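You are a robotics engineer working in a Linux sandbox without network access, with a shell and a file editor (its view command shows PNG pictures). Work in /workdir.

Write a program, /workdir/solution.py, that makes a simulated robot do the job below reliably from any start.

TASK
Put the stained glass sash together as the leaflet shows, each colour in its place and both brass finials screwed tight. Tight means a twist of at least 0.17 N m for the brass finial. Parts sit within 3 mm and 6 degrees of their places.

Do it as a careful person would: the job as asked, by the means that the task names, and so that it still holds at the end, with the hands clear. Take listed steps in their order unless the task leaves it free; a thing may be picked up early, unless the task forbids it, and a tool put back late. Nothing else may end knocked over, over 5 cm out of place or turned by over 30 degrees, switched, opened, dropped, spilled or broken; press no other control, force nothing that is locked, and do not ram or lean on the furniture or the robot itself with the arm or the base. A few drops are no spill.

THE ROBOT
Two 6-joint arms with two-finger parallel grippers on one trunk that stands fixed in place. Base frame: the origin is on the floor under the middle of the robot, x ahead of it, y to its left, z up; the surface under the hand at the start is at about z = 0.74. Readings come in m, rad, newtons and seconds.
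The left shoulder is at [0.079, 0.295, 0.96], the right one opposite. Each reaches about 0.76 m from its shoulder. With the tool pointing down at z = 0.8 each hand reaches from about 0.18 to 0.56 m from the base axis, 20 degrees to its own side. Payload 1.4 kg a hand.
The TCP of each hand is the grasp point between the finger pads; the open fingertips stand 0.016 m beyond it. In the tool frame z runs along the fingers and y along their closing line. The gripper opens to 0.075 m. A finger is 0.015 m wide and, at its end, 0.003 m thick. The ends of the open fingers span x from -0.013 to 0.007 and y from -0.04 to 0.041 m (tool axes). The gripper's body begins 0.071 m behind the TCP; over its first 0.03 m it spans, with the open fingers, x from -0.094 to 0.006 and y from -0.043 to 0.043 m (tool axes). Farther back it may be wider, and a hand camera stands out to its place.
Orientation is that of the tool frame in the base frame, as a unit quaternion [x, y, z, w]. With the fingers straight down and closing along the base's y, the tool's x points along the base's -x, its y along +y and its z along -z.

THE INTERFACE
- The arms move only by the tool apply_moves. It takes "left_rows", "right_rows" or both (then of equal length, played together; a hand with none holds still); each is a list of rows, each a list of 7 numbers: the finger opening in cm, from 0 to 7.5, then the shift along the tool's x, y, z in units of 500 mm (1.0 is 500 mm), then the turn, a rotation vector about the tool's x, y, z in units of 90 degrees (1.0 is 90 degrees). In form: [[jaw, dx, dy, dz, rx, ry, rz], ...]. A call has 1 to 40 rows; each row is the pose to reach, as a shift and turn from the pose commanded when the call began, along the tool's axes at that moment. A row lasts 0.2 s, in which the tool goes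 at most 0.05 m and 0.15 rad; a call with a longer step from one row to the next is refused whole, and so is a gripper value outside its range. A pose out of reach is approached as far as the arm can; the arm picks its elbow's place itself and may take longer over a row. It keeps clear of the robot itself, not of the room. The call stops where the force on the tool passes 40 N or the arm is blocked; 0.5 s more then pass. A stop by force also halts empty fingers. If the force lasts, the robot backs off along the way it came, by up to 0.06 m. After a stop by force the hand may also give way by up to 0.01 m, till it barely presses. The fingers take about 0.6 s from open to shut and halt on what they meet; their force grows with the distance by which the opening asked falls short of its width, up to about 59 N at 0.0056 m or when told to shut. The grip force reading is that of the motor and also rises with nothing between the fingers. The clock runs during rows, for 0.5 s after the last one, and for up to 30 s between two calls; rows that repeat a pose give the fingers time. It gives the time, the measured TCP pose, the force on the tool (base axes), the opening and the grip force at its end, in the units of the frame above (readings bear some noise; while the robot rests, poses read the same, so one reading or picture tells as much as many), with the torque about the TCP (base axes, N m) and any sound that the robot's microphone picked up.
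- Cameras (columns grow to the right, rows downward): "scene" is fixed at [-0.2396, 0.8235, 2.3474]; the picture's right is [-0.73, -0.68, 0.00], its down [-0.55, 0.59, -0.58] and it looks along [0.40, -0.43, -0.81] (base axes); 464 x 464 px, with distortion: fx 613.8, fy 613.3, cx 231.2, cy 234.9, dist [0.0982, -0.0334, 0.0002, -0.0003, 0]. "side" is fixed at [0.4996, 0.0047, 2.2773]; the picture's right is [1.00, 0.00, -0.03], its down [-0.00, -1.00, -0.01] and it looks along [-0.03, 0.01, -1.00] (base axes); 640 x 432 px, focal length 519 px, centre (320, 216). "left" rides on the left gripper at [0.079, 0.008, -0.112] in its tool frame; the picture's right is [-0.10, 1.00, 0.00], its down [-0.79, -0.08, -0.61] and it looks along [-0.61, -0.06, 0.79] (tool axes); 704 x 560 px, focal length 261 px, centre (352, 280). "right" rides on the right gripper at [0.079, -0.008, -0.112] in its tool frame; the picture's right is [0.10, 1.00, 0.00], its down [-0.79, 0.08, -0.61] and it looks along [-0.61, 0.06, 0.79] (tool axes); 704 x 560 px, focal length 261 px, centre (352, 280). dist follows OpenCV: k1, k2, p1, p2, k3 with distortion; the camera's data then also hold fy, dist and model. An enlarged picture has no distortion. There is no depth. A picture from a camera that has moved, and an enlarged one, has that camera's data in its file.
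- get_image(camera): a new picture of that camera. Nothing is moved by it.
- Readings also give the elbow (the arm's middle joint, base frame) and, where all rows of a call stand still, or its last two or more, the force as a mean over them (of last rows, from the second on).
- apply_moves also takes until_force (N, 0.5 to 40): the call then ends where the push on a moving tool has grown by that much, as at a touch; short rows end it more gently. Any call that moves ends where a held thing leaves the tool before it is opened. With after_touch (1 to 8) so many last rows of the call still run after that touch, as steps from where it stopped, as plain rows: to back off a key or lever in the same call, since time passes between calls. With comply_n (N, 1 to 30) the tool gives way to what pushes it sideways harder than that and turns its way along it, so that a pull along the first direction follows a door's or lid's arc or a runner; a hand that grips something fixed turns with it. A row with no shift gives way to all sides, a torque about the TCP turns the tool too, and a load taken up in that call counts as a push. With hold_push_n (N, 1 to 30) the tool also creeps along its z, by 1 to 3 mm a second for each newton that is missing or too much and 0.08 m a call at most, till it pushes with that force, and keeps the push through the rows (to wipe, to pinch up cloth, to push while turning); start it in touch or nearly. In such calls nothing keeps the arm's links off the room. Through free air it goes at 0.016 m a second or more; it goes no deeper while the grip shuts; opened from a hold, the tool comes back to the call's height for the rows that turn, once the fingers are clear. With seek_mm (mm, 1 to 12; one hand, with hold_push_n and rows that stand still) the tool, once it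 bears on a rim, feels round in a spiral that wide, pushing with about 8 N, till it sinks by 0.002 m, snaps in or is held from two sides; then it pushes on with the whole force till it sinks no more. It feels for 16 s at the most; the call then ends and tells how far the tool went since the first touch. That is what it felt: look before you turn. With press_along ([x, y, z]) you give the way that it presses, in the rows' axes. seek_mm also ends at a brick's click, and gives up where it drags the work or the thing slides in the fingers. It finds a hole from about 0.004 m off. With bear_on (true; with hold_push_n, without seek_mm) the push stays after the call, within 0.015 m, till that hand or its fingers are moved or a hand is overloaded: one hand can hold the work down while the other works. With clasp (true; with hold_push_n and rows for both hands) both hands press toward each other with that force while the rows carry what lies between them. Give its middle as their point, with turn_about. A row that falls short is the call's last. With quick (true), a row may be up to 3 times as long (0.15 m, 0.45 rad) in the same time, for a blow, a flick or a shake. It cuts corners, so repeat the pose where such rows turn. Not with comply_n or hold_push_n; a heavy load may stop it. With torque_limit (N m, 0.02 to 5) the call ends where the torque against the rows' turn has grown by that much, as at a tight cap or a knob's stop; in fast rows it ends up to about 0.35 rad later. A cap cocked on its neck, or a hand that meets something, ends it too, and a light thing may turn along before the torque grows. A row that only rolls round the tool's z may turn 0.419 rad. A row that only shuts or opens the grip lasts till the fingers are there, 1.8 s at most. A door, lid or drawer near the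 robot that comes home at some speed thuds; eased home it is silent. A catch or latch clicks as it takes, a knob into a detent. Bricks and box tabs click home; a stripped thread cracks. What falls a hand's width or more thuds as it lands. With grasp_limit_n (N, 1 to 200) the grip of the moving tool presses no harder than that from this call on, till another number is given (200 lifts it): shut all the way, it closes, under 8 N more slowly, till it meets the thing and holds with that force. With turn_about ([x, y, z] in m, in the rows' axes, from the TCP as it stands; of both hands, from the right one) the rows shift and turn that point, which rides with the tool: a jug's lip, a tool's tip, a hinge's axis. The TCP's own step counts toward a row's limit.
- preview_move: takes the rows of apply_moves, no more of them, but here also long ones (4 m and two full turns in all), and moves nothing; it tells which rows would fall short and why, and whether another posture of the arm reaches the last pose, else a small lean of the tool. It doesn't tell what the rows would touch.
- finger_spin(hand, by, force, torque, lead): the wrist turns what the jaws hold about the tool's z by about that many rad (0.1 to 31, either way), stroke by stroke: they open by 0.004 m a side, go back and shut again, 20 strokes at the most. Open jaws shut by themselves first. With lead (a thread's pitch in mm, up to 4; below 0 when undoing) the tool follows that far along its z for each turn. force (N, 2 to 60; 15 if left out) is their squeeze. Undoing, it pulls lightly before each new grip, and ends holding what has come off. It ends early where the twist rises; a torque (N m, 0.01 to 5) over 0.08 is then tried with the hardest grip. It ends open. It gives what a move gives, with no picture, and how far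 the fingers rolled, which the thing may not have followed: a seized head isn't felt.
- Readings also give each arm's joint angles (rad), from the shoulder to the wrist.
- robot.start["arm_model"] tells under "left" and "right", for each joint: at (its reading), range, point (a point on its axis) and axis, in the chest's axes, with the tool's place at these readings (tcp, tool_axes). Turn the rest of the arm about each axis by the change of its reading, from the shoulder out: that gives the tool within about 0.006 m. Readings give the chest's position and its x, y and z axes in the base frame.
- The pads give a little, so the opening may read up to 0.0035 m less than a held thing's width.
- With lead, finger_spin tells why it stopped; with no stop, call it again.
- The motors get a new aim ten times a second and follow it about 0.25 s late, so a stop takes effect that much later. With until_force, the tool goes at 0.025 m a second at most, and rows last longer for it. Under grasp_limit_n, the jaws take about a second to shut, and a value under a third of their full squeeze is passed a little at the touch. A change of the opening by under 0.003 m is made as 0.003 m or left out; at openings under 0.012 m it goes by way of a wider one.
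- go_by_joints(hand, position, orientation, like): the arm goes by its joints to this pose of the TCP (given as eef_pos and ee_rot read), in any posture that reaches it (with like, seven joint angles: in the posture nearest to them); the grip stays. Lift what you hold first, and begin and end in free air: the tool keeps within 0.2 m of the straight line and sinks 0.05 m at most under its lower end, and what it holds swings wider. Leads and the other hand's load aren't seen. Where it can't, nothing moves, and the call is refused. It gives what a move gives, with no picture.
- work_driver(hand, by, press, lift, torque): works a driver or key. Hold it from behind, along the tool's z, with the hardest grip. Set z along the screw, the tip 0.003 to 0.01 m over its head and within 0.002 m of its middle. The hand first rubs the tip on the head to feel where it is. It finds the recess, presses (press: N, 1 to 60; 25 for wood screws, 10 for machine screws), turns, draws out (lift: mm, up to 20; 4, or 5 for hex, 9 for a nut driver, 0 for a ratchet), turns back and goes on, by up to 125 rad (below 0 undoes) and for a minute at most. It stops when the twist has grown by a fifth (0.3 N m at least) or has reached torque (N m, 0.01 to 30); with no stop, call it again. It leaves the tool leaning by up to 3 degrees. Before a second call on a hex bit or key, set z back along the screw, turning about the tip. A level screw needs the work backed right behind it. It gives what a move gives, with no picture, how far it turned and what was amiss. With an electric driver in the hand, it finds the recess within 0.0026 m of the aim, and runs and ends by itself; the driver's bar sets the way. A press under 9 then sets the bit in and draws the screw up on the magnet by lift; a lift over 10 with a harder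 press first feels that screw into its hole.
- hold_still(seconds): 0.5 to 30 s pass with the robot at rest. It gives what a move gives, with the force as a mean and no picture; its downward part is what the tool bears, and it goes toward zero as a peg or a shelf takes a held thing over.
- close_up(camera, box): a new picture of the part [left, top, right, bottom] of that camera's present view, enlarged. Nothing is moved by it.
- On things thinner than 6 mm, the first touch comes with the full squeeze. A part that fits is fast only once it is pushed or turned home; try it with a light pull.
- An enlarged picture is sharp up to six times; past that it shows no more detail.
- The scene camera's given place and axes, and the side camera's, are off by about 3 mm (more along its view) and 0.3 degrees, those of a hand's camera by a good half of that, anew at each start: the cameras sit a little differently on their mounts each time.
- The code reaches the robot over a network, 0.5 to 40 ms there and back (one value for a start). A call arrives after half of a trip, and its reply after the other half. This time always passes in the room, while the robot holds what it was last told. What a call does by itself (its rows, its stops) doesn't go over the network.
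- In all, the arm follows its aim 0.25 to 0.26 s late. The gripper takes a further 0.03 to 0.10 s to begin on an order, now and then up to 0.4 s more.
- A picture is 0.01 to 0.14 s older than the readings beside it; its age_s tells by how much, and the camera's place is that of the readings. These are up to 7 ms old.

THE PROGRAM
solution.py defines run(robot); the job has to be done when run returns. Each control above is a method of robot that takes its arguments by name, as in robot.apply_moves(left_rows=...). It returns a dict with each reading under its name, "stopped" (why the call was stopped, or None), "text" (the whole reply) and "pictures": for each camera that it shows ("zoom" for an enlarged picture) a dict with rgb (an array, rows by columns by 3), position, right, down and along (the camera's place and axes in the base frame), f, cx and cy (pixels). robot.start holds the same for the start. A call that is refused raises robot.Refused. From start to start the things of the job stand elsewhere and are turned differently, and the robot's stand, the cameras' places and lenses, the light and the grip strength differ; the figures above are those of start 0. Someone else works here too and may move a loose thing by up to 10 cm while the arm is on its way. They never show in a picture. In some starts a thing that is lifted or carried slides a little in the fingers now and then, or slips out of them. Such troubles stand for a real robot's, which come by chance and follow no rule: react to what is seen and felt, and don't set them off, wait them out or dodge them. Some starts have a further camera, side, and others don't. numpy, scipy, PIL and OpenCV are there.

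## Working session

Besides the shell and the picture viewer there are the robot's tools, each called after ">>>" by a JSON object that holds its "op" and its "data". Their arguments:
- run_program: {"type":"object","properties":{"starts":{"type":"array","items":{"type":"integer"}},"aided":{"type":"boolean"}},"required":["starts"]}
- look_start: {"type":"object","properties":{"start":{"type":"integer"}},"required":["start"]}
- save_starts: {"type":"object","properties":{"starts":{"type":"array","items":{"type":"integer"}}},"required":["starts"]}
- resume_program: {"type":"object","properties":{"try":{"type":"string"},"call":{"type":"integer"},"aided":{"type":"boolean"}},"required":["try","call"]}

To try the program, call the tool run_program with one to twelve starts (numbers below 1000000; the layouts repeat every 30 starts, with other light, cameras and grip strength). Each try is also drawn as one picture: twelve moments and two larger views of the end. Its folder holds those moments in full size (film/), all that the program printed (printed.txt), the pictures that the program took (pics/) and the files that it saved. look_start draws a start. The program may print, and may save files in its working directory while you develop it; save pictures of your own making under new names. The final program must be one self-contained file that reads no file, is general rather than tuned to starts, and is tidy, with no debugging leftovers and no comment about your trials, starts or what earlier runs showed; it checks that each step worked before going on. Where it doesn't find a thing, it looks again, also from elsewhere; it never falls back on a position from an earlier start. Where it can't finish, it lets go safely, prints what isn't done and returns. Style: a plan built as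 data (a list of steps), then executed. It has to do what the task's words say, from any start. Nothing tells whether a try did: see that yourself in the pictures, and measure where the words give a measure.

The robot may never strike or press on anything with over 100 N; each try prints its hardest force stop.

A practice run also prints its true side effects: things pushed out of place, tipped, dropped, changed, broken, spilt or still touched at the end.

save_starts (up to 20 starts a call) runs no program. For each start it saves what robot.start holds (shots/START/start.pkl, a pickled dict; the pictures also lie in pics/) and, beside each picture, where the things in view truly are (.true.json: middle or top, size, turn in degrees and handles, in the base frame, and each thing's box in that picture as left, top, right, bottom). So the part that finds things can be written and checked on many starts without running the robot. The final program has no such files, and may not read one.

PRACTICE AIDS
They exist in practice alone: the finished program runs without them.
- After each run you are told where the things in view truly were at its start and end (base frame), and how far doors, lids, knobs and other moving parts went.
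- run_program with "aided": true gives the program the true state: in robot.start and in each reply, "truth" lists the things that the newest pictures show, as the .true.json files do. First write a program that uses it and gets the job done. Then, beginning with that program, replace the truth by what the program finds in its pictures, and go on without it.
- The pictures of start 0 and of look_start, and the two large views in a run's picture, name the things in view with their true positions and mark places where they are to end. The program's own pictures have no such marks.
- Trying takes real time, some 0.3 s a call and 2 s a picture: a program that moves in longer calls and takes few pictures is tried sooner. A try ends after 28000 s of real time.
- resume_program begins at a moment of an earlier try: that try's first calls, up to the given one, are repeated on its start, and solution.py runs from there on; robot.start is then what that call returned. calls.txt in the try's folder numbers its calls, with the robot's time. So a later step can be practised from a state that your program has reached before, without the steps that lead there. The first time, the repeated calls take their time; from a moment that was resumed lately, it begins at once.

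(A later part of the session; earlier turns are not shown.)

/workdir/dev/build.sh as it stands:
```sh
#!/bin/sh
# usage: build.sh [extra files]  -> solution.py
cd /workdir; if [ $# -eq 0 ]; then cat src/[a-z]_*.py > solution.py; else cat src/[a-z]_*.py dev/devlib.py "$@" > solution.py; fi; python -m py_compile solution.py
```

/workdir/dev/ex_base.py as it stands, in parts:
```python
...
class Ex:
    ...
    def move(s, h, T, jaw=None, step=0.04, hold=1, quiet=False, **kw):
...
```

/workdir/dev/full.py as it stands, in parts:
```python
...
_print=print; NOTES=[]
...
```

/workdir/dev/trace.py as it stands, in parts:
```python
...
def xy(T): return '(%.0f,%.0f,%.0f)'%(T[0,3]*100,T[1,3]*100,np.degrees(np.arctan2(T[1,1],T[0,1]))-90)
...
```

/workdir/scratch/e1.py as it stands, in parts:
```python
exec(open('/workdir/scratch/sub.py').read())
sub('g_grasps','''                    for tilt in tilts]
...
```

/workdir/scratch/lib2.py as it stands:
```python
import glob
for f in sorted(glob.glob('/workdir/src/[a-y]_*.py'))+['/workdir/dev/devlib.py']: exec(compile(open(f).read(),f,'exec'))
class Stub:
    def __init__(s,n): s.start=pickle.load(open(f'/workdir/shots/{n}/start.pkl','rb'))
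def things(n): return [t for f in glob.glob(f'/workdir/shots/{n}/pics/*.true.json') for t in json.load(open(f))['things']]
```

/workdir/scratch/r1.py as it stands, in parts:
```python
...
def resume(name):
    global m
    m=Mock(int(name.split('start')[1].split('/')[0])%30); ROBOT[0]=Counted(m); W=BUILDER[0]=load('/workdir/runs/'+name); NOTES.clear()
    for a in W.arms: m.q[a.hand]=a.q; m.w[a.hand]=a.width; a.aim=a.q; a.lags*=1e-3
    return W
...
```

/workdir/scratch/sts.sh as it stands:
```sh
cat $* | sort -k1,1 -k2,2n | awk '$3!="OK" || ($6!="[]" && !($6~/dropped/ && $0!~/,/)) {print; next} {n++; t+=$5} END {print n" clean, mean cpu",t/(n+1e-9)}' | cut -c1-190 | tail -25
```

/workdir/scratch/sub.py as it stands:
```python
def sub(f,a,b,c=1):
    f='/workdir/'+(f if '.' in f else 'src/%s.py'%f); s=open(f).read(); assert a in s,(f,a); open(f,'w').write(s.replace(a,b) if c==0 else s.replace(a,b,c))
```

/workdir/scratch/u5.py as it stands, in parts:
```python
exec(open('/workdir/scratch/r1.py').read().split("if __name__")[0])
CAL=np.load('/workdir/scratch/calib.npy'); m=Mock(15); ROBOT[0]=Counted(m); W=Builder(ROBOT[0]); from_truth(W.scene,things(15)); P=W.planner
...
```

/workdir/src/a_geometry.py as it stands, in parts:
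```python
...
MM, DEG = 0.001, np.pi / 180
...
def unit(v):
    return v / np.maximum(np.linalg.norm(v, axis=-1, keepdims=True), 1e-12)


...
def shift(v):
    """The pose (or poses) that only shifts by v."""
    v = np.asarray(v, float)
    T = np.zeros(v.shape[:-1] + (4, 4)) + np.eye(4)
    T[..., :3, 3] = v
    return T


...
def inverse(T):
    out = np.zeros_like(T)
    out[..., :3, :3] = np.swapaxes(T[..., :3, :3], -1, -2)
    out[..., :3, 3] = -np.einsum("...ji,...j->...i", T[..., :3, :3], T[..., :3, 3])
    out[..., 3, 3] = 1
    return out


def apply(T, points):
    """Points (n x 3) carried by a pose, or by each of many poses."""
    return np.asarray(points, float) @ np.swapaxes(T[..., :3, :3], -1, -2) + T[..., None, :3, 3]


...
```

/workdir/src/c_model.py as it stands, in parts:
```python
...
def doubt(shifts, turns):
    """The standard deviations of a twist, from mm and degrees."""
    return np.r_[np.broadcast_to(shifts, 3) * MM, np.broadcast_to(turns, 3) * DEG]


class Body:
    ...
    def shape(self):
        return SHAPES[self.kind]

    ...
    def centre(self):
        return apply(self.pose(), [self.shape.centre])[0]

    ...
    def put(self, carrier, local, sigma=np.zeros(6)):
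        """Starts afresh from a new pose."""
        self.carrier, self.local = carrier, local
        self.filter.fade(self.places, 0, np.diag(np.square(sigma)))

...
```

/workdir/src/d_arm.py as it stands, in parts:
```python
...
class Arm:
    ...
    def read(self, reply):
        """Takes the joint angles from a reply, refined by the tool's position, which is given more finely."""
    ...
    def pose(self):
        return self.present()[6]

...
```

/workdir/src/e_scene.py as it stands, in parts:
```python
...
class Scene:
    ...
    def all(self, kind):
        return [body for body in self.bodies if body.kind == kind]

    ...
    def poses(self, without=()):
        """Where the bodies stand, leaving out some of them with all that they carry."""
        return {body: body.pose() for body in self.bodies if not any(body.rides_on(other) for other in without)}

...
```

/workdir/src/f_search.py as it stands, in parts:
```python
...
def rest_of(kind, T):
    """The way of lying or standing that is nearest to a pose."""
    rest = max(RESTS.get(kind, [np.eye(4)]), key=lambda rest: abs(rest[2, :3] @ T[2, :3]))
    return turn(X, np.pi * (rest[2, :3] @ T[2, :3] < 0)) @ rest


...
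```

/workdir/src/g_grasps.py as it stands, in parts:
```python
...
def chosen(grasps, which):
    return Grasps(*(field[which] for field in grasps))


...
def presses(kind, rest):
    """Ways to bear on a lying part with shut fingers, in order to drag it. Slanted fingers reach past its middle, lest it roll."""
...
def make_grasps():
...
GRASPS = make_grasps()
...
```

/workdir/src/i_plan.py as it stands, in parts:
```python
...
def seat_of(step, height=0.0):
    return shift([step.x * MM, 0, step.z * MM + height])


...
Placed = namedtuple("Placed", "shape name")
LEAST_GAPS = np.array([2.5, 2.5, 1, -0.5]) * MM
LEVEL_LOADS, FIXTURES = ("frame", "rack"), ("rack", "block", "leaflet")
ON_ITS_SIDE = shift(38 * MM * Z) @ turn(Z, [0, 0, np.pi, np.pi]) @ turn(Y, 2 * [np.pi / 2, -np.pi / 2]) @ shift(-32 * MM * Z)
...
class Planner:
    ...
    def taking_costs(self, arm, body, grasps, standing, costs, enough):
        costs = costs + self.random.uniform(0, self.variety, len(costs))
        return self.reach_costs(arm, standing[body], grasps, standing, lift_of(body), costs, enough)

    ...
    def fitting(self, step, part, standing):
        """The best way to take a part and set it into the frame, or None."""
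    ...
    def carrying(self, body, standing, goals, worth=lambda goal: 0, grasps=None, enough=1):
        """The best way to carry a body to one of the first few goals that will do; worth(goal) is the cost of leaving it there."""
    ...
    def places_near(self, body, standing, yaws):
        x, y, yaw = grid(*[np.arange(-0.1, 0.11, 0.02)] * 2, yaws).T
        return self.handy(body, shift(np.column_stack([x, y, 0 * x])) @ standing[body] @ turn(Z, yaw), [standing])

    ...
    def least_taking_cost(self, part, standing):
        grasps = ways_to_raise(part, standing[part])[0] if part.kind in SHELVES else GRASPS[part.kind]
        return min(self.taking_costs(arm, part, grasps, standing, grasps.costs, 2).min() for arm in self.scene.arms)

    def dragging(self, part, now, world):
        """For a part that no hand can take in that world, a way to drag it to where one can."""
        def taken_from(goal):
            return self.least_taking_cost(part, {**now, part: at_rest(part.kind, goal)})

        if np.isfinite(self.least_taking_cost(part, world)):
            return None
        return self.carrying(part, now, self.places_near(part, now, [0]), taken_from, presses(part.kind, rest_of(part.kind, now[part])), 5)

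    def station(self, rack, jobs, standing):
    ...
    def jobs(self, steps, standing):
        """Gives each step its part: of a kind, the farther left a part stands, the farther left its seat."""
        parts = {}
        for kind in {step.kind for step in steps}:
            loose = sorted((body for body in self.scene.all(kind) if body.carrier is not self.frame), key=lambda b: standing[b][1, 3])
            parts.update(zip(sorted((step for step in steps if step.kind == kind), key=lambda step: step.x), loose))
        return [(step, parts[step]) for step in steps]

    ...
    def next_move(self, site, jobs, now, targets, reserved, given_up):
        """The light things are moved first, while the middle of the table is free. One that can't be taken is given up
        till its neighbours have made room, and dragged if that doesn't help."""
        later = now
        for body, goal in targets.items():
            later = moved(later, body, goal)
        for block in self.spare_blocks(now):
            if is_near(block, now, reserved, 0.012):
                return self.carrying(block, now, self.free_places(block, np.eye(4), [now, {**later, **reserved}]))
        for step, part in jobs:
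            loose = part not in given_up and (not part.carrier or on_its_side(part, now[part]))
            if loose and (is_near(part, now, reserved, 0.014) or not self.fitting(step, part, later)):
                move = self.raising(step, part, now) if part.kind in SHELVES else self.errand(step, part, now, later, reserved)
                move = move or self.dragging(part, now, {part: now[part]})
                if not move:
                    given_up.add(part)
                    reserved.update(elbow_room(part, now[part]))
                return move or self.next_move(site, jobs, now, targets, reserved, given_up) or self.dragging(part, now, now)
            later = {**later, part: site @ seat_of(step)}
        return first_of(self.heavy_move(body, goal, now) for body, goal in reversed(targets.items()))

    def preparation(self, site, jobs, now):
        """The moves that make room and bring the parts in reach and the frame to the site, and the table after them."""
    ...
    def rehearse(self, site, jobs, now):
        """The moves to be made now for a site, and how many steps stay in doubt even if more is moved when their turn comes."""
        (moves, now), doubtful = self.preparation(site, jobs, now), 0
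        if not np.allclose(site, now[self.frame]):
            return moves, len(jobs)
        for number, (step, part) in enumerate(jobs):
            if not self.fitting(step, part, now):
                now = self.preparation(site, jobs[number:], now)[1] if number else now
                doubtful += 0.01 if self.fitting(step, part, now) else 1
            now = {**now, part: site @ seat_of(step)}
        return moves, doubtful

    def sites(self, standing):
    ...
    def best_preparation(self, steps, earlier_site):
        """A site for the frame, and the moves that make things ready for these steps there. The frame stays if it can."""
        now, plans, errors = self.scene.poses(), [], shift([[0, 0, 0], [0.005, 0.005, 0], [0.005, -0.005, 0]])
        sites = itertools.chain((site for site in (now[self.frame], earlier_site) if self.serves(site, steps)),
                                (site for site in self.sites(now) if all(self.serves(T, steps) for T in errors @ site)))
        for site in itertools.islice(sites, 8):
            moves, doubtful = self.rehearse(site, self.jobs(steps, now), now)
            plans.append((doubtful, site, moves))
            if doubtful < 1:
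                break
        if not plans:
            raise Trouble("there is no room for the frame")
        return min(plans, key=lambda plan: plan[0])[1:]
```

```bash
cd /workdir; for s in 375 405 435 465; do echo == $s; grep -A14 -m1 'carry cross bar w0' runs/039_start$s/log.txt | cut -c1-210; grep -e carry -e carried -e '###' runs/039_start$s/log.txt | cut -c1-150; done | head -120; cat scratch/out_a.txt scratch/out_b.txt
```

```text
== 375
[59 121s w252] carry cross bar w0 from [ 0.72 -0.06  0.75] to [ 0.62 -0.16  0.74]
[59 121s w252] CARRY cross bar to (62,-16,89)
[59 121s w252] take cross bar right hand grasp [  0.   3.  30. -39. 146. -71.] rough at [71.7 -5.6 74.7]
[61 130s w259]   look r cross bar 0.55 d[-1.   2.3  0.   0.   0.  -0.1]
[63 131s w261]   look r cross bar 0.50 d[-0.4  0.7  0.   0.   0.  -0.3]
[64 133s w262]   settle 0 [ 0.51 -0.71  1.8 ] -> [ 0.51 -0.71  1.8 ] [ 0.24 -0.26  0.07]
[65 134s w263]   width 0.0 force 42
[74 151s w280]   LOST r cross bar 0.04/0.04/0.04/0.04 d[0. 0. 0. 0. 0. 0.]
[74 151s w280] ### Couldn't bring the frame and the parts in reach yet: the cross bar isn't where it was.
[74 151s w280]     at prepare > carry > set_down > locate
[78 159s w291]   LOST lr cross bar 0.05/0.05/0.04/0.06 d[0. 0. 0. 0. 0. 0.]
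[80 165s w296]  overview left hand 0.58 ['cross bar']
[81 165s w301]   prove cross bar False [ 53. -69.] 7 5
[82 165s w304]   prove cross bar False [ 64. -69.] 8 4
[84 174s w314]  overview right hand 0.58 ['cross bar']
[41 91s w224] carry cross bar w20 from [ 0.48 -0.16  0.75] to [ 0.4  -0.44  0.74]
[59 121s w252]   carried to [ 0.4  -0.44  0.75] [ 0. -0.  1.]
[59 121s w252] carry cross bar w0 from [ 0.72 -0.06  0.75] to [ 0.62 -0.16  0.74]
[74 151s w280] ### Couldn't bring the frame and the parts in reach yet: the cross bar isn't where it was.
[74 151s w280]     at prepare > carry > set_down > locate
[85 174s w326] carry cross bar w20 from [ 0.62 -0.13  0.75] to [ 0.34 -0.54  0.74]
[100 200s w353]   carried to [ 0.34 -0.54  0.75] [0. 0. 1.]
[100 200s w360] carry head rail w30 from [ 0.34 -0.04  0.75] to [0.48 0.5  0.74]
[115 226s w391]   carried to [0.48 0.5  0.75] [ 0. -0.  1.]
[115 226s w391] carry rack w20 from [ 0.54 -0.29  0.75] to [ 0.52 -0.29  0.74]
[129 246s w414]   carried to [ 0.52 -0.29  0.75] [ 0. -0.  1.]
[129 246s w414] carry rack w20 from [0.53 0.22 0.75] to [0.5  0.21 0.74]
[147 270s w444]   carried to [0.5  0.21 0.75] [-0.  0.  1.]
[147 270s w444] carry frame w24 from [0.66 0.07 0.84] to [ 0.37 -0.07  0.74]
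[165 314s w501]   carried to [ 0.37 -0.08  0.84] [ 0. -0.  1.]
== 405
[57 121s w265] carry cross bar w0 from [ 0.71 -0.06  0.75] to [ 0.61 -0.06  0.74]
[57 121s w265] CARRY cross bar to (61,-6,89)
[57 121s w265] take cross bar right hand grasp [  0.   3.  30. -39. 146. -71.] rough at [71.3 -5.9 74.7]
[59 127s w271]   look r cross bar 0.55 d[ 1.4  0.5  0.   0.  -0.   0.2]
[61 130s w273]   look r cross bar 0.51 d[ 0.1  0.3  0.   0.   0.  -0.1]
[62 131s w274]   settle 0 [-0.33 -0.65 -2.03] -> [-0.33 -0.65 -2.03] [-0.    0.33 -0.06]
[63 132s w274]   width 0.0 force 43
[71 147s w288]   LOST r cross bar 0.00/0.00/0.00/0.00 d[0. 0. 0. 0. 0. 0.]
[71 147s w288] ### Couldn't bring the frame and the parts in reach yet: the cross bar isn't where it was.
[71 147s w288]     at prepare > carry > set_down > locate
[75 155s w299]   LOST lr cross bar 0.00/0.00/0.00/0.00 d[0. 0. 0. 0. 0. 0.]
[77 161s w306]  overview left hand 0.65 ['cross bar']
[78 161s w309]   prove cross bar False [ 54. -69.] 9 7
[79 161s w311]   prove cross bar False [ 54. -69.] 8 7
[80 161s w314]   prove cross bar False [ 51. -69.] 12 8
[41 92s w239] carry cross bar w20 from [ 0.48 -0.16  0.75] to [ 0.42 -0.4   0.74]
[57 121s w265]   carried to [ 0.42 -0.4   0.75] [-0.  0.  1.]
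[57 121s w265] carry cross bar w0 from [ 0.71 -0.06  0.75] to [ 0.61 -0.06  0.74]
[71 147s w288] ### Couldn't bring the frame and the parts in reach yet: the cross bar isn't where it was.
[71 147s w288]     at prepare > carry > set_down > locate
[83 168s w543] carry head rail w30 from [ 0.34 -0.04  0.75] to [ 0.42 -0.52  0.74]
[98 219s w583]   carried to [ 0.42 -0.52  0.75] [ 0. -0.  1.]
[98 219s w583] carry rack w20 from [ 0.54 -0.29  0.75] to [ 0.52 -0.29  0.74]
[112 239s w606]   carried to [ 0.52 -0.29  0.75] [-0.  0.  1.]
[112 239s w606] carry rack w20 from [0.53 0.22 0.75] to [0.5  0.22 0.74]
[126 258s w629]   carried to [0.51 0.22 0.75] [0. 0. 1.]
[126 258s w629] carry frame w24 from [0.66 0.07 0.84] to [ 0.36 -0.07  0.74]
[144 300s w686]   carried to [ 0.37 -0.08  0.84] [ 0. -0.  1.]
== 435
[56 109s w229] carry cross bar w0 from [ 0.71 -0.06  0.75] to [ 0.61 -0.06  0.74]
[56 109s w229] CARRY cross bar to (61,-6,89)
[56 109s w229] take cross bar right hand grasp [  0.   3.  30. -39. 146. -71.] rough at [71.2 -5.9 74.7]
[58 116s w237]   look r cross bar 0.53 d[ 0.  -0.2 -0.   0.   0.  -0.2]
[60 118s w239]   look r cross bar 0.52 d[-0.5  0.5  0.   0.  -0.   0. ]
[61 120s w241]   settle 0 [ 0.15 -0.83 -2.73] -> [ 0.15 -0.83 -2.73] [ 0.05  0.34 -0.14]
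[62 120s w241]   width 0.0 force 43
[70 135s w254]   LOST r cross bar 0.00/0.00/0.00/0.00 d[0. 0. 0. 0. 0. 0.]
[70 135s w255] ### Couldn't bring the frame and the parts in reach yet: the cross bar isn't where it was.
[70 135s w255]     at prepare > carry > set_down > locate
[74 143s w263]   LOST lr cross bar 0.00/0.00/0.00/0.00 d[0. 0. 0. 0. 0. 0.]
[76 149s w268]  overview left hand 0.55 ['cross bar']
[77 149s w271]   prove cross bar False [ 52. -69.] 8 4
[79 155s w276]  overview right hand 0.54 ['cross bar']
[80 155s w278]   prove cross bar True [70. -6.] 36 56 [691.2  -59.41 750.  ] [-0.  1.  0.]
[40 79s w202] carry cross bar w20 from [ 0.48 -0.16  0.75] to [ 0.42 -0.4   0.74]
[56 109s w229]   carried to [ 0.42 -0.4   0.75] [-0.  0.  1.]
[56 109s w229] carry cross bar w0 from [ 0.71 -0.06  0.75] to [ 0.61 -0.06  0.74]
[70 135s w255] ### Couldn't bring the frame and the parts in reach yet: the cross bar isn't where it was.
[70 135s w255]     at prepare > carry > set_down > locate
[80 155s w518] carry head rail w30 from [ 0.34 -0.04  0.75] to [0.4  0.42 0.74]
[97 211s w566]   carried to [0.4  0.42 0.75] [-0. -0.  1.]
[97 211s w566] carry finial w24 from [0.39 0.27 0.75] to [0.36 0.51 0.75]
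[114 240s w603]   carried to [0.35 0.49 0.75] [-1.  0.  0.]
[114 240s w603] carry rack w20 from [ 0.54 -0.29  0.75] to [ 0.52 -0.29  0.74]
[129 260s w625]   carried to [ 0.53 -0.29  0.75] [0. 0. 1.]
[129 260s w625] carry rack w20 from [0.53 0.22 0.75] to [0.5  0.22 0.74]
[146 286s w654]   carried to [0.5  0.22 0.75] [-0. -0.  1.]
[146 286s w654] carry frame w24 from [0.66 0.07 0.84] to [ 0.37 -0.07  0.74]
[164 328s w712]   carried to [ 0.38 -0.08  0.84] [-0. -0.  1.]
== 465
[55 121s w262] carry cross bar w0 from [ 0.72 -0.06  0.75] to [ 0.62 -0.16  0.74]
[55 121s w262] CARRY cross bar to (62,-16,89)
[55 121s w262] take cross bar right hand grasp [  0.   3.  30. -39. 146. -71.] rough at [71.7 -5.7 74.7]
[57 127s w268]   look r cross bar 0.52 d[-0.5  2.4  0.   0.   0.   0.1]
[59 129s w271]   look r cross bar 0.49 d[ 0.1  0.7  0.   0.  -0.  -0.2]
[63 134s w273]   settle 3 [-1.21  1.16 -3.14] -> [0.21 0.46 0.38] [ 0.07  0.12 -0.05]
[64 134s w274]   width 0.0 force 43
[73 151s w290]   LOST r cross bar 0.04/0.04/0.04/0.04 d[0. 0. 0. 0. 0. 0.]
[73 151s w291] ### Couldn't bring the frame and the parts in reach yet: the cross bar isn't where it was.
[73 151s w291]     at prepare > carry > set_down > locate
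[77 159s w301]   LOST lr cross bar 0.04/0.05/0.05/0.06 d[0. 0. 0. 0. 0. 0.]
[79 165s w307]  overview left hand 0.59 ['cross bar']
[80 165s w311]   prove cross bar False [ 52. -69.] 10 5
[81 165s w315]   prove cross bar False [ 52. -69.] 4 4
[82 165s w317]   prove cross bar False [ 57. -69.] 6 5
[40 92s w237] carry cross bar w20 from [ 0.48 -0.16  0.75] to [ 0.42 -0.38  0.74]
[55 121s w262]   carried to [ 0.42 -0.38  0.75] [-0.  0.  1.]
[55 121s w262] carry cross bar w0 from [ 0.72 -0.06  0.75] to [ 0.62 -0.16  0.74]
[73 151s w291] ### Couldn't bring the frame and the parts in reach yet: the cross bar isn't where it was.
[73 151s w291]     at prepare > carry > set_down > locate
[88 176s w362] carry cross bar w20 from [ 0.62 -0.12  0.75] to [ 0.36 -0.52  0.74]
[105 217s w393]   carried to [ 0.36 -0.52  0.75] [0. 0. 1.]
[105 217s w401] carry head rail w30 from [ 0.34 -0.04  0.75] to [0.4  0.42 0.74]
[120 246s w434]   carried to [0.4  0.42 0.75] [ 0. -0.  1.]
[120 246s w434] carry finial w24 from [0.4  0.27 0.75] to [0.34 0.55 0.75]
[136 276s w472]   carried to [0.34 0.53 0.75] [-1.  0.  0.]
[136 276s w472] carry rack w20 from [ 0.54 -0.29  0.75] to [ 0.52 -0.29  0.74]
[150 301s w501]   carried to [ 0.52 -0.29  0.75] [-0. -0.  1.]
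rm 0 OK 549 60s ['dropped/moved head rail r30']
rm 1 OK 546 71s ['dropped/moved cross bar r51']
rm 2 OK 550 75s ['dropped/moved head rail r36']
rm 3 OK 541 67s ['dropped/moved cross bar r24']
rm 4 OK 557 64s ['dropped/moved finial r46']
rm 5 OK 524 71s ['dropped/moved cross bar r51']
rm 6 OK 528 62s ['dropped/moved finial r42']
rm 15 OK 570 79s ['dropped/moved head rail r32']
rm 16 OK 521 75s ['dropped/moved finial r27']
rm 17 OK 516 78s ['dropped/moved cross bar r61']
rm 18 OK 532 59s ['dropped/moved cross bar r41']
rm 19 OK 529 53s ['dropped/moved finial r53']
rm 20 OK 594 64s ['dropped/moved cross bar r43']
rm 21 OK 553 67s ['dropped/moved cross bar r54']
```

```bash
cd /workdir && cat scratch/r1.py | head -30; cat scratch/u6.py | head -30; ls runs/039_start405/*.pkl; sed -n '/^\[80 /,/^\[84 /p' runs/039_start405/log.txt | cut -c1-200; grep -n "def rest_of" -A12 src/*.py | cut -c1-200; grep -n "def at_rest" -A8 src/*.py | cut -c1-200
```

```text
# r1.py run/state_pkl [ntasks] : replay in the mock from a logged state
exec(open('/workdir/scratch/lib2.py').read()); os.makedirs('/tmp/mock',exist_ok=True); os.chdir('/tmp/mock')
for f in ['/workdir/dev/mock.py','/workdir/dev/trace.py','/workdir/dev/full.py']: exec(compile(open(f).read(),f,'exec'))
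def dump(*a): pass
STIFFNESS=STIFFNESS*1e3
@wrap(Worker,'take')
def _(old,s,way): m.width_of=lambda h: float(way.grasp.widths); old(s,way)
@wrap(Worker,'screw')
def _(old,s,step,f): f.local=seat_of(step,-THREAD*MM); old(s,step,f)
@wrap(Worker,'twist')
def _(old,s,arm,*a): m.width_of=lambda h:.024; old(s,arm,*a); return True
def resume(name):
    global m
    m=Mock(int(name.split('start')[1].split('/')[0])%30); ROBOT[0]=Counted(m); W=BUILDER[0]=load('/workdir/runs/'+name); NOTES.clear()
    for a in W.arms: m.q[a.hand]=a.q; m.w[a.hand]=a.width; a.aim=a.q; a.lags*=1e-3
    return W
if __name__=='__main__' and len(sys.argv)>1 and sys.argv[1].endswith('pkl'):
    W=resume(sys.argv[1])
    for k in range(int(sys.argv[2]) if len(sys.argv)>2 else 1):
        if W.done<len(PLAN): log('TASK',W.done,PLAN[W.done].words); W.achieve(PLAN[W.done]); W.done+=1
exec(open('/workdir/scratch/u5.py').read().split("if __name__=='__main__' and len")[0])
_print(slack(presses('cross bar',np.eye(4))))
for dx in (.012,.03,.045):
  now=W.scene.poses(); now[b]=shift(dx*X)@T0; t=time.time(); w=P.dragging(b,now,{b:now[b]}); _print(dx,w and (w.arm,xy(w.goal),w.cost,(now[b]@w.grasp.poses)[:3].round(3)),time.time()-t)
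runs/039_start405/fail_0071.pkl
runs/039_start405/loc_0071.pkl
runs/039_start405/loc_0075.pkl
runs/039_start405/state_0000.pkl
runs/039_start405/state_0041.pkl
runs/039_start405/state_0144.pkl
[80 161s w314]   prove cross bar False [ 51. -69.] 12 8
[82 168s w319]  overview right hand 0.58 ['cross bar']
[83 168s w323]   prove cross bar True [70. -6.] 29 58 [695.01 -57.67 750.  ] [-0.  1. -0.]
[83 168s w349] site (36,-8,90) bad 1 14s heaR racR racL fraR!
[83 168s w376] site (37,-8,90) bad 1 14s heaR racR racL fraR!
[83 168s w405] site (37,-5,90) bad 1 16s heaL finR~ racR racL fraR!
[83 168s w433] site (39,-3,90) bad 1 16s croL heaL racR racL fraL
[83 168s w470] site (37,-1,80) bad 1 21s croL heaR finR racR racL fraL fraL
[83 168s w494] site (37,-4,-260) bad 1 14s heaR racR racL fraL
[83 168s w521] site (34,-8,90) bad 1 17s heaR finL~ racR racL fraR!
[83 168s w543] site (35,-0,90) bad 1 19s croL heaL finR racR racL fraL fraR
[83 168s w543] carry head rail w30 from [ 0.34 -0.04  0.75] to [ 0.42 -0.52  0.74]
[83 168s w543] CARRY head rail to (42,-52,-222)
[83 168s w543] take head rail right hand grasp [   1.   -0.   22. -179.    0.   16.]  at [33.7 -4.1 75. ]
[85 202s w563]   look r head rail 0.69 d[ 0.1 -0.9  0.  -0.  -0.  -0.3]
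[87 204s w565]   look r head rail 0.69 d[-0.2 -0.1  0.  -0.  -0.  -0.1]
[88 206s w566]   settle 0 [-0.24  0.38  0.08] -> [-0.24  0.38  0.08] [ 0.12 -0.12  0.06]
[89 207s w568]   width 29.4 force 56
[92 214s w577]   look r head rail 0.71 d[ 0.2  0.  -3.1  0.   0.1  0.1]
[98 219s w583]   look r head rail 0.73 d[-0.3  0.1  0.  -0.  -0.  -0.1]
[98 219s w583]   down at (42,-52,-222)
[98 219s w583]   carried to [ 0.42 -0.52  0.75] [ 0. -0.  1.]
[98 219s w583] carry rack w20 from [ 0.54 -0.29  0.75] to [ 0.52 -0.29  0.74]
[98 219s w583] CARRY rack to (52,-29,-112)
[98 219s w583] take rack right hand grasp [ -21.  -60.   27. -180.    0.    0.]  at [ 54.1 -28.7  75. ]
[100 226s w590]   look r rack 0.62 d[ 0.5 -0.1  0.   0.   0.  -0.1]
[102 227s w592]   look r rack 0.61 d[ 0.6 -0.1 -0.   0.  -0.  -0.1]
[103 229s w593]   settle 0 [ 0.3  -0.72 -0.44] -> [ 0.3  -0.72 -0.44] [-0.1   0.27 -0.12]
[104 230s w595]   width 19.7 force 13
[112 239s w606]   look r rack 0.60 d[ 0.2 -2.1  0.   0.   0.  -0.1]
[112 239s w606]   down at (52,-29,-112)
[112 239s w606]   carried to [ 0.52 -0.29  0.75] [-0.  0.  1.]
[112 239s w606] carry rack w20 from [0.53 0.22 0.75] to [0.5  0.22 0.74]
[112 239s w606] CARRY rack to (50,22,-99)
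[112 239s w606] take rack left hand grasp [  1. -60.  27.   0. 180.   0.]  at [53. 22. 75.]
[114 244s w612]   look l rack 0.62 d[-0.7  0.   0.   0.  -0.  -0.2]
[116 246s w614]   look l rack 0.62 d[-0.1 -0.  -0.   0.  -0.   0. ]
[117 248s w615]   settle 0 [ 0.55  1.02 -0.24] -> [ 0.55  1.02 -0.24] [-0.04 -0.1  -0.05]
[118 249s w617]   width 19.7 force 10
[126 258s w629]   look l rack 0.62 d[-0.7 -0.5  0.   0.  -0.   0. ]
[126 258s w629]   down at (51,22,-99)
[126 258s w629]   carried to [0.51 0.22 0.75] [0. 0. 1.]
[126 258s w629] carry frame w24 from [0.66 0.07 0.84] to [ 0.36 -0.07  0.74]
[126 258s w629] CARRY frame to (36,-8,90)
[127 263s w632] take frame right hand grasp [-134.    0.  140.    0.  130.    0.]  at [66.1  7.4 83.7]
[130 268s w637]   look r frame 0.66 d[ 1.3 -0.5  0.   0.   0.  -0.1]
[132 270s w639]   look r frame 0.61 d[-0.1  0.1 -0.   0.   0.   0.1]
[133 271s w640]   settle 0 [ 0.67 -0.19  0.05] -> [ 0.67 -0.19  0.05] [ 0.21 -0.16 -0.08]
[134 272s w641]   width 23.9 force 56
[144 300s w686]   look r frame 0.68 d[-0.1 -1.5  0.  -0.  -0.  -0.5]
[144 300s w686]   down at (37,-8,89)
[144 300s w686]   carried to [ 0.37 -0.08  0.84] [ 0. -0.  1.]
[144 300s w686] END 2 {'go_by_joints': [3, 3.0700000000000003, 0], 'apply_moves': [82, 185.29000000000002, 592], 'get_image': [13, 9.37, 0], 'close_up': [46, 65.03000000000002, 0]} cpu 237.224245963
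src/f_search.py:23:def rest_of(kind, T):
src/f_search.py-24-    """The way of lying or standing that is nearest to a pose."""
src/f_search.py-25-    rest = max(RESTS.get(kind, [np.eye(4)]), key=lambda rest: abs(rest[2, :3] @ T[2, :3]))
src/f_search.py-26-    return turn(X, np.pi * (rest[2, :3] @ T[2, :3] < 0)) @ rest
src/f_search.py-27-
src/f_search.py-28-
src/f_search.py-29-def at_rest(kind, T):
src/f_search.py-30-    """The pose in which a body comes to rest on the table when it is let go at T."""
src/f_search.py-31-    rest = rest_of(kind, T)
src/f_search.py-32-    T = T @ inverse(rest)
src/f_search.py-33-    yaw = np.arctan2(T[1, 0] - T[0, 1], T[0, 0] + T[1, 1])
src/f_search.py-34-    T = shift([*T[:2, 3], 0]) @ turn(Z, yaw % np.pi if kind == "frame" else yaw) @ rest
src/f_search.py-35-    return shift((TABLE_Z - apply(T, SHAPES[kind].vertices)[:, 2].min()) * Z) @ T
src/f_search.py:29:def at_rest(kind, T):
src/f_search.py-30-    """The pose in which a body comes to rest on the table when it is let go at T."""
src/f_search.py-31-    rest = rest_of(kind, T)
src/f_search.py-32-    T = T @ inverse(rest)
src/f_search.py-33-    yaw = np.arctan2(T[1, 0] - T[0, 1], T[0, 0] + T[1, 1])
src/f_search.py-34-    T = shift([*T[:2, 3], 0]) @ turn(Z, yaw % np.pi if kind == "frame" else yaw) @ rest
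src/f_search.py-35-    return shift((TABLE_Z - apply(T, SHAPES[kind].vertices)[:, 2].min()) * Z) @ T
src/f_search.py-36-
src/f_search.py-37-
```

```bash
cd /workdir && export OMP_NUM_THREADS=1 && cat > scratch/u7.py <<'EOF'
import sys; sys.argv=sys.argv[:1]
exec(open('/workdir/scratch/r1.py').read())
W=resume('039_start405/state_0144.pkl'); P=W.planner; late=W.scene.poses(); b=max(W.scene.all('cross bar'),key=lambda b:b.centre()[0]); Tb=b.pose()
W=resume('039_start405/state_0041.pkl'); P=W.planner; b=max(W.scene.all('cross bar'),key=lambda b:b.centre()[0]); b.put(None,Tb)
near=min([o for o in W.scene.all('cross bar') if o is not b],key=lambda o:o.centre()[1]); near.put(None,shift([-.06,-.25,0])@near.pose())
now=W.scene.poses(); ALL=GRASPS['cross bar']
for name,g in (('all',ALL),('no ends',chosen(ALL,ALL.widths<.06))):
    GRASPS['cross bar']=g
    _print(name,'alone',P.least_taking_cost(b,{b:Tb}),'now',P.least_taking_cost(b,now))
    pr=presses('cross bar',rest_of('cross bar',Tb)); _print(' presses',[np.isfinite(P.taking_costs(a,b,pr,now,pr.costs,40)).sum() for a in W.arms])
    goals=P.places_near(b,now,[0]); _print(' goals',len(goals),[(xy(G),round(P.least_taking_cost(b,{**now,b:G}),1)) for G in goals[:6]])
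    w=P.dragging(b,now,now); _print(' drag',w and xy(w.goal))
EOF
python scratch/u7.py 2>&1 | tail -20 | cut -c1-300; cat scratch/out_a.txt scratch/out_b.txt | wc -l
```

```text
all alone 7.110503115822867 now 7.110503115822867
 presses [np.int64(0), np.int64(16)]
 goals 81 [('(63,-10,-112)', np.float64(6.3)), ('(63,-14,-112)', np.float64(6.3)), ('(63,-12,-112)', np.float64(6.3)), ('(63,-8,-112)', np.float64(6.3)), ('(65,-14,-112)', np.float64(6.3)), ('(65,-8,-112)', np.float64(6.7))]
 drag None
no ends alone inf now inf
 presses [np.int64(0), np.int64(16)]
 goals 81 [('(63,-16,-112)', np.float64(inf)), ('(63,-6,-112)', np.float64(inf)), ('(65,-12,-112)', np.float64(inf)), ('(65,-14,-112)', np.float64(inf)), ('(63,-14,-112)', np.float64(inf)), ('(63,-10,-112)', np.float64(inf))]
 drag None
16
```

```bash
cd /workdir && export OMP_NUM_THREADS=1 && cat > /tmp/e.py <<'EOF'
exec(open('/workdir/scratch/sub.py').read())
sub('i_plan','''        """For a part that no hand can take in that world, a way to drag it to where one can."""
''','''        """For a part that no hand can take in that world, a way to drag it to where one can; lengthwise, if it might tip over."""
''')
sub('i_plan','''        return self.carrying(part, now, self.places_near(part, now, [0]), taken_from, presses(part.kind, rest_of(part.kind, now[part])), 5)
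''','''        rest, goals = rest_of(part.kind, now[part]), self.places_near(part, now, [0])
        size, ways = np.ptp(apply(rest, part.shape.box), axis=0), (goals - now[part])[:, :3, 3] @ (now[part] @ inverse(rest))[:3, :3]
        tipping = np.max(np.abs(unit(ways)) / size, axis=1) * size[2] > 0.46
        return self.carrying(part, now, np.vstack([goals[~tipping], goals[tipping]]), taken_from, presses(part.kind, rest), 5)
''')
EOF
python /tmp/e.py; grep -n "def unit" -A3 src/a_geometry.py; cat > scratch/u8.py <<'EOF'
import sys; sys.argv=sys.argv[:1]
exec(open('/workdir/scratch/r1.py').read())
for run_ in ('039_start405/state_0041.pkl','039_start435/state_0040.pkl','039_start375/state_0041.pkl'):
  W=resume(run_); P=W.planner; b=max(W.scene.all('cross bar'),key=lambda b:b.centre()[0])
  near=min([o for o in W.scene.all('cross bar') if o is not b],key=lambda o:o.centre()[1]); near.put(None,shift([-.06,-.25,0])@near.pose())
  now=W.scene.poses(); ALL=make_grasps()['cross bar']
  for name,g in (('all',ALL),('no ends',chosen(ALL,ALL.widths<.06))):
    GRASPS['cross bar']=g
    w=P.dragging(b,now,now); _print(name,xy(now[b]),' drag',w and xy(w.goal))
EOF
sh dev/build.sh; python scratch/u8.py 2>&1 | tail -20 | cut -c1-300; cat scratch/out_a.txt scratch/out_b.txt | wc -l
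```

```text
29:def unit(v):
30-    return v / np.maximum(np.linalg.norm(v, axis=-1, keepdims=True), 1e-12)
31-
32-
all (71,-6,89)  drag (63,-16,89)
no ends (71,-6,89)  drag (61,-16,89)
all (71,-6,89)  drag (63,-16,89)
no ends (71,-6,89)  drag (63,-14,89)
all (72,-6,89)  drag (64,-16,89)
no ends (72,-6,89)  drag (62,-16,89)
16
```

```bash
cd /workdir; ps aux | grep st.py | head; tail -n 3 scratch/out_a.txt scratch/out_b.txt; ls -lt scratch/st/*.log | head -3; head -5 scratch/lib2.py
```

```text
agent    15029  0.0  0.0   4320  2692 ?        S    18:08   0:00 grep st.py
==> scratch/out_a.txt <==
rm 5 OK 524 71s ['dropped/moved cross bar r51']
rm 6 OK 528 62s ['dropped/moved finial r42']
rm 7 OK 502 50s ['dropped/moved head rail r21']

==> scratch/out_b.txt <==
rm 20 OK 594 64s ['dropped/moved cross bar r43']
rm 21 OK 553 67s ['dropped/moved cross bar r54']
rm 22 OK 517 60s ['dropped/moved cross bar r54']
-rw-r--r-- 1 agent agent  9338 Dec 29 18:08 scratch/st/rm8.log
-rw-r--r-- 1 agent agent  4363 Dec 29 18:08 scratch/st/rm23.log
-rw-r--r-- 1 agent agent 19519 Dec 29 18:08 scratch/st/rm22.log
import glob
for f in sorted(glob.glob('/workdir/src/[a-y]_*.py'))+['/workdir/dev/devlib.py']: exec(compile(open(f).read(),f,'exec'))
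class Stub:
    def __init__(s,n): s.start=pickle.load(open(f'/workdir/shots/{n}/start.pkl','rb'))
def things(n): return [t for f in glob.glob(f'/workdir/shots/{n}/pics/*.true.json') for t in json.load(open(f))['things']]
```

```bash
cd /workdir && for i in $(seq 56); do pgrep -f "st.py rm" >/dev/null || break; sleep 10; done; sh scratch/sts.sh scratch/out_a.txt scratch/out_b.txt; grep -c "take .*rough" scratch/st/rm*.log | awk -F: '$2>0' | wc -l; grep -l "width 0.0" scratch/st/rm*.log
```

```text
30 clean, mean cpu 67.1
22
scratch/st/rm16.log
scratch/st/rm21.log
scratch/st/rm3.log
```

```bash
cd /workdir && for s in 3 16 21; do echo == $s; grep -e MOVED -e CARRY -e 'site ' -e 'width 0.0' -e '###' scratch/st/rm$s.log | cut -c1-150 | head -20; done
```

```text
== 3
[4 0s w494] site (37,1,90) bad 0 4s heaL finL fraR croL~ croL~
[4 0s w494] CARRY head rail to (26,4,-268)
[18 0s w495] CARRY finial to (34,55,-254)
[32 0s w511] CARRY frame to (37,1,-90)
[46 0s w512] CARRY cross bar to (26,43,-152)
[52 0s w513]   width 0.0 force 0
[59 0s w516] site (37,1,-270) bad 0 1s croL~
[59 0s w516] CARRY cross bar to (50,14,-212)
[62 0s w519] MOVED cross bar (28,38,-149)
[62 0s w519] ### Couldn't bring the frame and the parts in reach yet: dropped/moved cross bar r24.
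[62 0s w526] site (37,1,-270) bad 0 2s croL~ croL
[62 0s w526] CARRY cross bar to (28,46,-149)
[68 0s w527]   width 0.0 force 0
[75 0s w531] site (37,1,-270) bad 0 1s croL
[75 0s w531] CARRY cross bar to (52,14,85)
== 16
[4 0s w146] site (37,-4,-260) bad 0 5s heaR finL fraR racL croL~
[4 0s w146] CARRY head rail to (38,-50,18)
[18 0s w149] CARRY finial to (28,-9,-85)
[20 0s w150] MOVED finial (25,-10,32)
[20 0s w150] ### Couldn't bring the frame and the parts in reach yet: dropped/moved finial r27.
[20 0s w171] site (37,-4,-260) bad 0 5s finR fraR racL croL~
[20 0s w171] CARRY finial to (26,-1,88)
[34 0s w174] CARRY frame to (37,-4,-80)
[47 0s w176] CARRY rack to (52,22,-80)
[60 0s w179] CARRY cross bar to (58,37,87)
[66 0s w181]   width 0.0 force 0
[73 0s w184] site (37,-4,-260) bad 0 1s 
== 21
[4 0s w817] site (38,-0,90) bad 0 4s croR croL croL~ heaL fraL finL~ finL~
[4 0s w817] CARRY cross bar to (40,-44,-94)
[18 0s w818] CARRY cross bar to (34,54,-153)
[33 0s w820] CARRY cross bar to (38,48,26)
[35 0s w821] MOVED cross bar (58,16,-106)
[35 0s w821] ### Couldn't bring the frame and the parts in reach yet: dropped/moved cross bar r54.
[35 0s w825] site (38,-0,90) bad 0 3s croL~ heaR fraR finL~ finL~
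[35 0s w825] CARRY cross bar to (48,-6,-67)
[48 0s w829] site (38,-0,90) bad 0 3s heaL fraL finL~ finL~
[48 0s w829] CARRY head rail to (28,-4,-266)
[63 0s w829] CARRY frame to (38,-0,90)
[77 0s w830] CARRY finial to (31,25,-191)
[83 0s w830]   width 0.0 force 0
[90 0s w831] site (38,0,90) bad 0 1s finL~
[90 0s w831] CARRY finial to (50,11,64)
[103 0s w833] site (38,0,90) bad 0 1s 
```

```bash
cd /workdir && export OMP_NUM_THREADS=1 && cat > /tmp/e.py <<'EOF'
exec(open('/workdir/scratch/sub.py').read())
sub('i_plan','''        """The moves to be made now for a site, and how many steps stay in doubt even if more is moved when their turn comes."""
        (moves, now), doubtful = self.preparation(site, jobs, now), 0
''','''        """The moves to be made now for a site, and how many steps stay in doubt even if more is moved when their turn comes.
        A drag counts as a part of a doubt."""
        (moves, now), put_off, doubtful = self.preparation(site, jobs, now), [], 0
''')
sub('i_plan','''                now = self.preparation(site, jobs[number:], now)[1] if number else now
                doubtful += 0.01 if self.fitting(step, part, now) else 1
            now = {**now, part: site @ seat_of(step)}
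        return moves, doubtful
''','''                more, now = self.preparation(site, jobs[number:], now) if number else ([], now)
                put_off += more
                doubtful += 0.01 if self.fitting(step, part, now) else 1
            now = {**now, part: site @ seat_of(step)}
        return moves, doubtful + DRAG_DOUBT * sum(move.grasp.widths == 0 for move in moves + put_off)
''')
sub('i_plan','''            if doubtful < 1:
''','''            if doubtful < (1 if site is now[self.frame] else DRAG_DOUBT):
''')
sub('i_plan','''LEAST_GAPS = np.array([2.5, 2.5, 1, -0.5]) * MM
''','''LEAST_GAPS, DRAG_DOUBT = np.array([2.5, 2.5, 1, -0.5]) * MM, 0.3
''')
EOF
python /tmp/e.py; sh dev/build.sh; grep -n "rehearse" -A4 dev/trace.py | cut -c1-250; (nohup python scratch/st.py rm 3 16 > scratch/out_a.txt 2>&1 &) ; python scratch/st.py rm 21 15 > scratch/out_b.txt 2>&1; sleep 20; cat scratch/out_a.txt scratch/out_b.txt;  for s in 3 16 21 15; do echo == $s; grep -e MOVED -e 'site ' -e 'width 0.0' -e '###' scratch/st/rm$s.log | cut -c1-150 | head -20; done
```

```text
88:@wrap(Planner,'rehearse')
89-def _(old,s,site,*a):
90-    t=time.process_time(); r=old(s,site,*a); log('site',xy(site),'bad',r[1],'%.0fs'%(time.process_time()-t),moves_text(r[0])); return r
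91-@wrap(Worker,'carry')
92-def _(old,s,way): log('CARRY',way.body,'to',xy(way.goal)); old(s,way); log('  down at',xy(way.body.pose()))
rm 3 OK 541 89s ['dropped/moved cross bar r24']
rm 16 OK 541 95s ['dropped/moved finial r27']
rm 21 OK 568 167s ['dropped/moved cross bar r54']
rm 15 OK 570 86s ['dropped/moved head rail r32']
== 3
[4 0s w31] site (37,1,90) bad 0.3 3s heaL finL fraR croL~ croL~
[4 0s w35] site (37,2,80) bad 0.3 3s heaR finL fraR croL~ croL~
[4 0s w38] site (37,2,-260) bad 0.3 3s heaR finL fraL croL~ croL~
[4 0s w42] site (34,1,90) bad 0.3 3s heaR finL fraL croL~ croL~
[4 0s w46] site (40,1,90) bad 0.3 3s heaR finL fraR croL~ croL~
[4 0s w49] site (37,4,90) bad 0.3 3s heaR finL fraL croL~ croL~
[4 0s w53] site (37,-0,-260) bad 0.3 4s heaR finL fraL croL~ croL~
[4 0s w57] site (37,-0,80) bad 0.3 4s heaR finL fraR croL~ croL~
[52 0s w62]   width 0.0 force 0
[59 0s w63] site (37,1,-270) bad 0.0 1s croL~
[62 0s w63] MOVED cross bar (28,38,-149)
[62 0s w63] ### Couldn't bring the frame and the parts in reach yet: dropped/moved cross bar r24.
[62 0s w65] site (37,1,-270) bad 0.3 2s croL~ croL
[68 0s w65]   width 0.0 force 0
[75 0s w66] site (37,1,-270) bad 0.0 1s croL
== 16
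[4 0s w124] site (37,-4,-260) bad 0.3 6s heaR finL fraR racL croL~ croL~
[4 0s w129] site (37,-1,-260) bad 0.3 5s heaR finL fraR racL croL~ croL~
[4 0s w134] site (33,-4,90) bad 0.3 4s heaL finR fraR racL croL~ croL~
[4 0s w139] site (33,-6,90) bad 0.3 5s heaR finR fraR racL croL~ croL~
[4 0s w143] site (33,-1,90) bad 0.0 4s heaL finL racL croL~ fraR
[20 0s w148] MOVED finial (25,-10,32)
[20 0s w148] ### Couldn't bring the frame and the parts in reach yet: dropped/moved finial r27.
[20 0s w151] site (33,-1,90) bad 0.0 3s finL racL croL~ fraR
[60 0s w156] site (33,-1,90) bad 0.0 1s fraR
== 21
[4 0s w32] site (38,-0,90) bad 0.3 4s croR croL croL~ heaL fraL finL~ finL~
[4 0s w37] site (38,-3,90) bad 0.3 4s croR croR croL~ heaL fraL finL~ finR~
[4 0s w41] site (37,-1,-260) bad 0.3 4s croR croL croL~ heaL fraL finL~ finR~
[4 0s w46] site (37,-1,80) bad 0.3 4s croR croR croL~ heaR fraL finL~ finR~
[4 0s w51] site (35,-1,90) bad 0.3 4s croR croR croL~ heaR fraL finL~ finL~
[4 0s w55] site (36,1,-260) bad 0.3 4s croR croL croL~ heaR fraL finL~ finL~
[4 0s w60] site (41,1,80) bad 0.3 4s croR croR croL~ heaL fraL finL~ finL~
[4 0s w64] site (33,-0,-250) bad 0.3 4s croL croR croL~ heaR fraL finL~ finL~
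[35 0s w69] MOVED cross bar (58,16,-106)
[35 0s w69] ### Couldn't bring the frame and the parts in reach yet: dropped/moved cross bar r54.
[35 0s w73] site (38,-0,90) bad 0.3 4s croL~ heaR fraL finL~ finR~
[35 0s w77] site (38,-0,90) bad 0.3 4s croL~ heaL fraL finL~ finL~
[35 0s w81] site (37,-1,80) bad 0.3 4s croL~ heaL fraR finL~ finR~
[35 0s w85] site (38,-3,90) bad 0.3 4s croL~ heaL fraL finL~ finL~
[35 0s w89] site (37,-1,-260) bad 0.3 4s croL~ heaL fraL finL~ finL~
[35 0s w93] site (40,-0,80) bad 0.3 3s croL~ heaR fraL finL~ finR~
[35 0s w97] site (35,-1,90) bad 0.3 3s croL~ heaR fraL finL~ finL~
[35 0s w101] site (37,1,80) bad 0.3 4s croL~ heaR fraL finL~ finL~
[48 0s w107] site (38,-0,90) bad 0.3 4s croR heaR fraL finL~ finL~
[48 0s w111] site (38,-0,90) bad 0.3 4s croR heaL fraL finL~ finL~
== 15
[4 0s w205] site (33,-8,90) bad 0.0 5s croR croR~ heaL finL~ finL racL racR fraL!
[31 0s w215] site (33,-8,90) bad 0.0 4s heaL finR~ finL racL racR fraL!
[33 0s w216] MOVED head rail (30,-8,-90)
[33 0s w216] ### Couldn't bring the frame and the parts in reach yet: dropped/moved head rail r32.
[33 0s w220] site (33,-8,90) bad 0.0 4s heaL finR finL racL racR fraL!
```

```bash
cd /workdir && pgrep -fa st.py; export OMP_NUM_THREADS=1 && cat > /tmp/e.py <<'EOF'
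exec(open('/workdir/scratch/sub.py').read())
sub('i_plan','''                return move or self.next_move(site, jobs, now, targets, reserved, given_up) or self.dragging(part, now, now)
''','''                move = move or self.next_move(site, jobs, now, targets, reserved, given_up)
                return move or step is jobs[0][0] and self.dragging(part, now, now)
''')
sub('i_plan','''        till its neighbours have made room, and dragged if that doesn't help."""
''','''        till its neighbours have made room, and dragged if its turn comes before that."""
''')
EOF
python /tmp/e.py; sh dev/build.sh; sed -n '/def next_move/,/def preparation/p' src/i_plan.py
(nohup python scratch/st.py rm 3 16 > scratch/out_a.txt 2>&1 &) ; python scratch/st.py rm 21 15 > scratch/out_b.txt 2>&1; for i in $(seq 20); do pgrep -f "st.py rm" >/dev/null || break; sleep 5; done; cat scratch/out_a.txt scratch/out_b.txt;  for s in 3 16 21 15; do echo == $s; grep -e MOVED -e 'site ' -e 'width 0.0' scratch/st/rm$s.log | cut -c1-150 | head -12; done
```

```text
    def next_move(self, site, jobs, now, targets, reserved, given_up):
        """The light things are moved first, while the middle of the table is free. One that can't be taken is given up
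        till its neighbours have made room, and dragged if its turn comes before that."""
        later = now
        for body, goal in targets.items():
            later = moved(later, body, goal)
        for block in self.spare_blocks(now):
            if is_near(block, now, reserved, 0.012):
                return self.carrying(block, now, self.free_places(block, np.eye(4), [now, {**later, **reserved}]))
        for step, part in jobs:
            loose = part not in given_up and (not part.carrier or on_its_side(part, now[part]))
            if loose and (is_near(part, now, reserved, 0.014) or not self.fitting(step, part, later)):
                move = self.raising(step, part, now) if part.kind in SHELVES else self.errand(step, part, now, later, reserved)
                move = move or self.dragging(part, now, {part: now[part]})
                if not move:
                    given_up.add(part)
                    reserved.update(elbow_room(part, now[part]))
                move = move or self.next_move(site, jobs, now, targets, reserved, given_up)
                return move or step is jobs[0][0] and self.dragging(part, now, now)
            later = {**later, part: site @ seat_of(step)}
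        return first_of(self.heavy_move(body, goal, now) for body, goal in reversed(targets.items()))

    def preparation(self, site, jobs, now):
rm 3 OK 514 45s ['dropped/moved cross bar r41']
rm 16 OK 529 73s ['dropped/moved finial r27']
rm 21 OK 541 58s ['dropped/moved cross bar r54']
rm 15 OK 570 69s ['dropped/moved head rail r32']
== 3
[4 0s w25] site (37,1,90) bad 0.01 3s heaL finL fraR
[225 0s w47] MOVED cross bar (45,-15,-124)
[253 0s w48] site (37,1,-270) bad 0.0 1s croL
== 16
[4 0s w72] site (37,-4,-260) bad 0.31 5s heaR finL fraR racL
[4 0s w77] site (37,-1,-260) bad 0.31 5s heaR finR fraR racL
[4 0s w82] site (33,-4,90) bad 0.31 4s heaR finR fraR racL
[4 0s w86] site (33,-6,90) bad 0.31 4s heaR finR fraR racL
[4 0s w89] site (33,-1,90) bad 0.0 3s heaL finR racL croL~ fraR
[20 0s w91] MOVED finial (25,-10,32)
[20 0s w94] site (33,-1,90) bad 0.0 2s finR racL croL~ fraR
[62 0s w97] site (33,-1,90) bad 0.0 1s fraL
== 21
[4 0s w25] site (38,-0,90) bad 0.01 3s croR croL croL~ heaL fraL
[35 0s w29] MOVED cross bar (58,16,-106)
[35 0s w32] site (38,-0,90) bad 0.01 3s croL~ heaR fraR
[48 0s w35] site (38,-0,90) bad 0.01 2s heaR fraL
[480 0s w69] site (38,0,90) bad 0.0 0s finL~
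[494 0s w74] site (38,0,90) bad 0.0 0s 
== 15
[4 0s w86] site (33,-8,90) bad 0.0 4s croR croR~ heaL finL~ finL racL racR fraL!
[31 0s w94] site (33,-8,90) bad 0.0 3s heaL finR~ finL racL racR fraL!
[33 0s w95] MOVED head rail (30,-8,-90)
[33 0s w98] site (33,-8,90) bad 0.0 3s heaL finR finL racL racR fraL!
```

```bash
cd /workdir && sh dev/build.sh dev/trace.py dev/full.py && head -1 dev/full.py
```

```text
RESUME=None; UPTO=99
```

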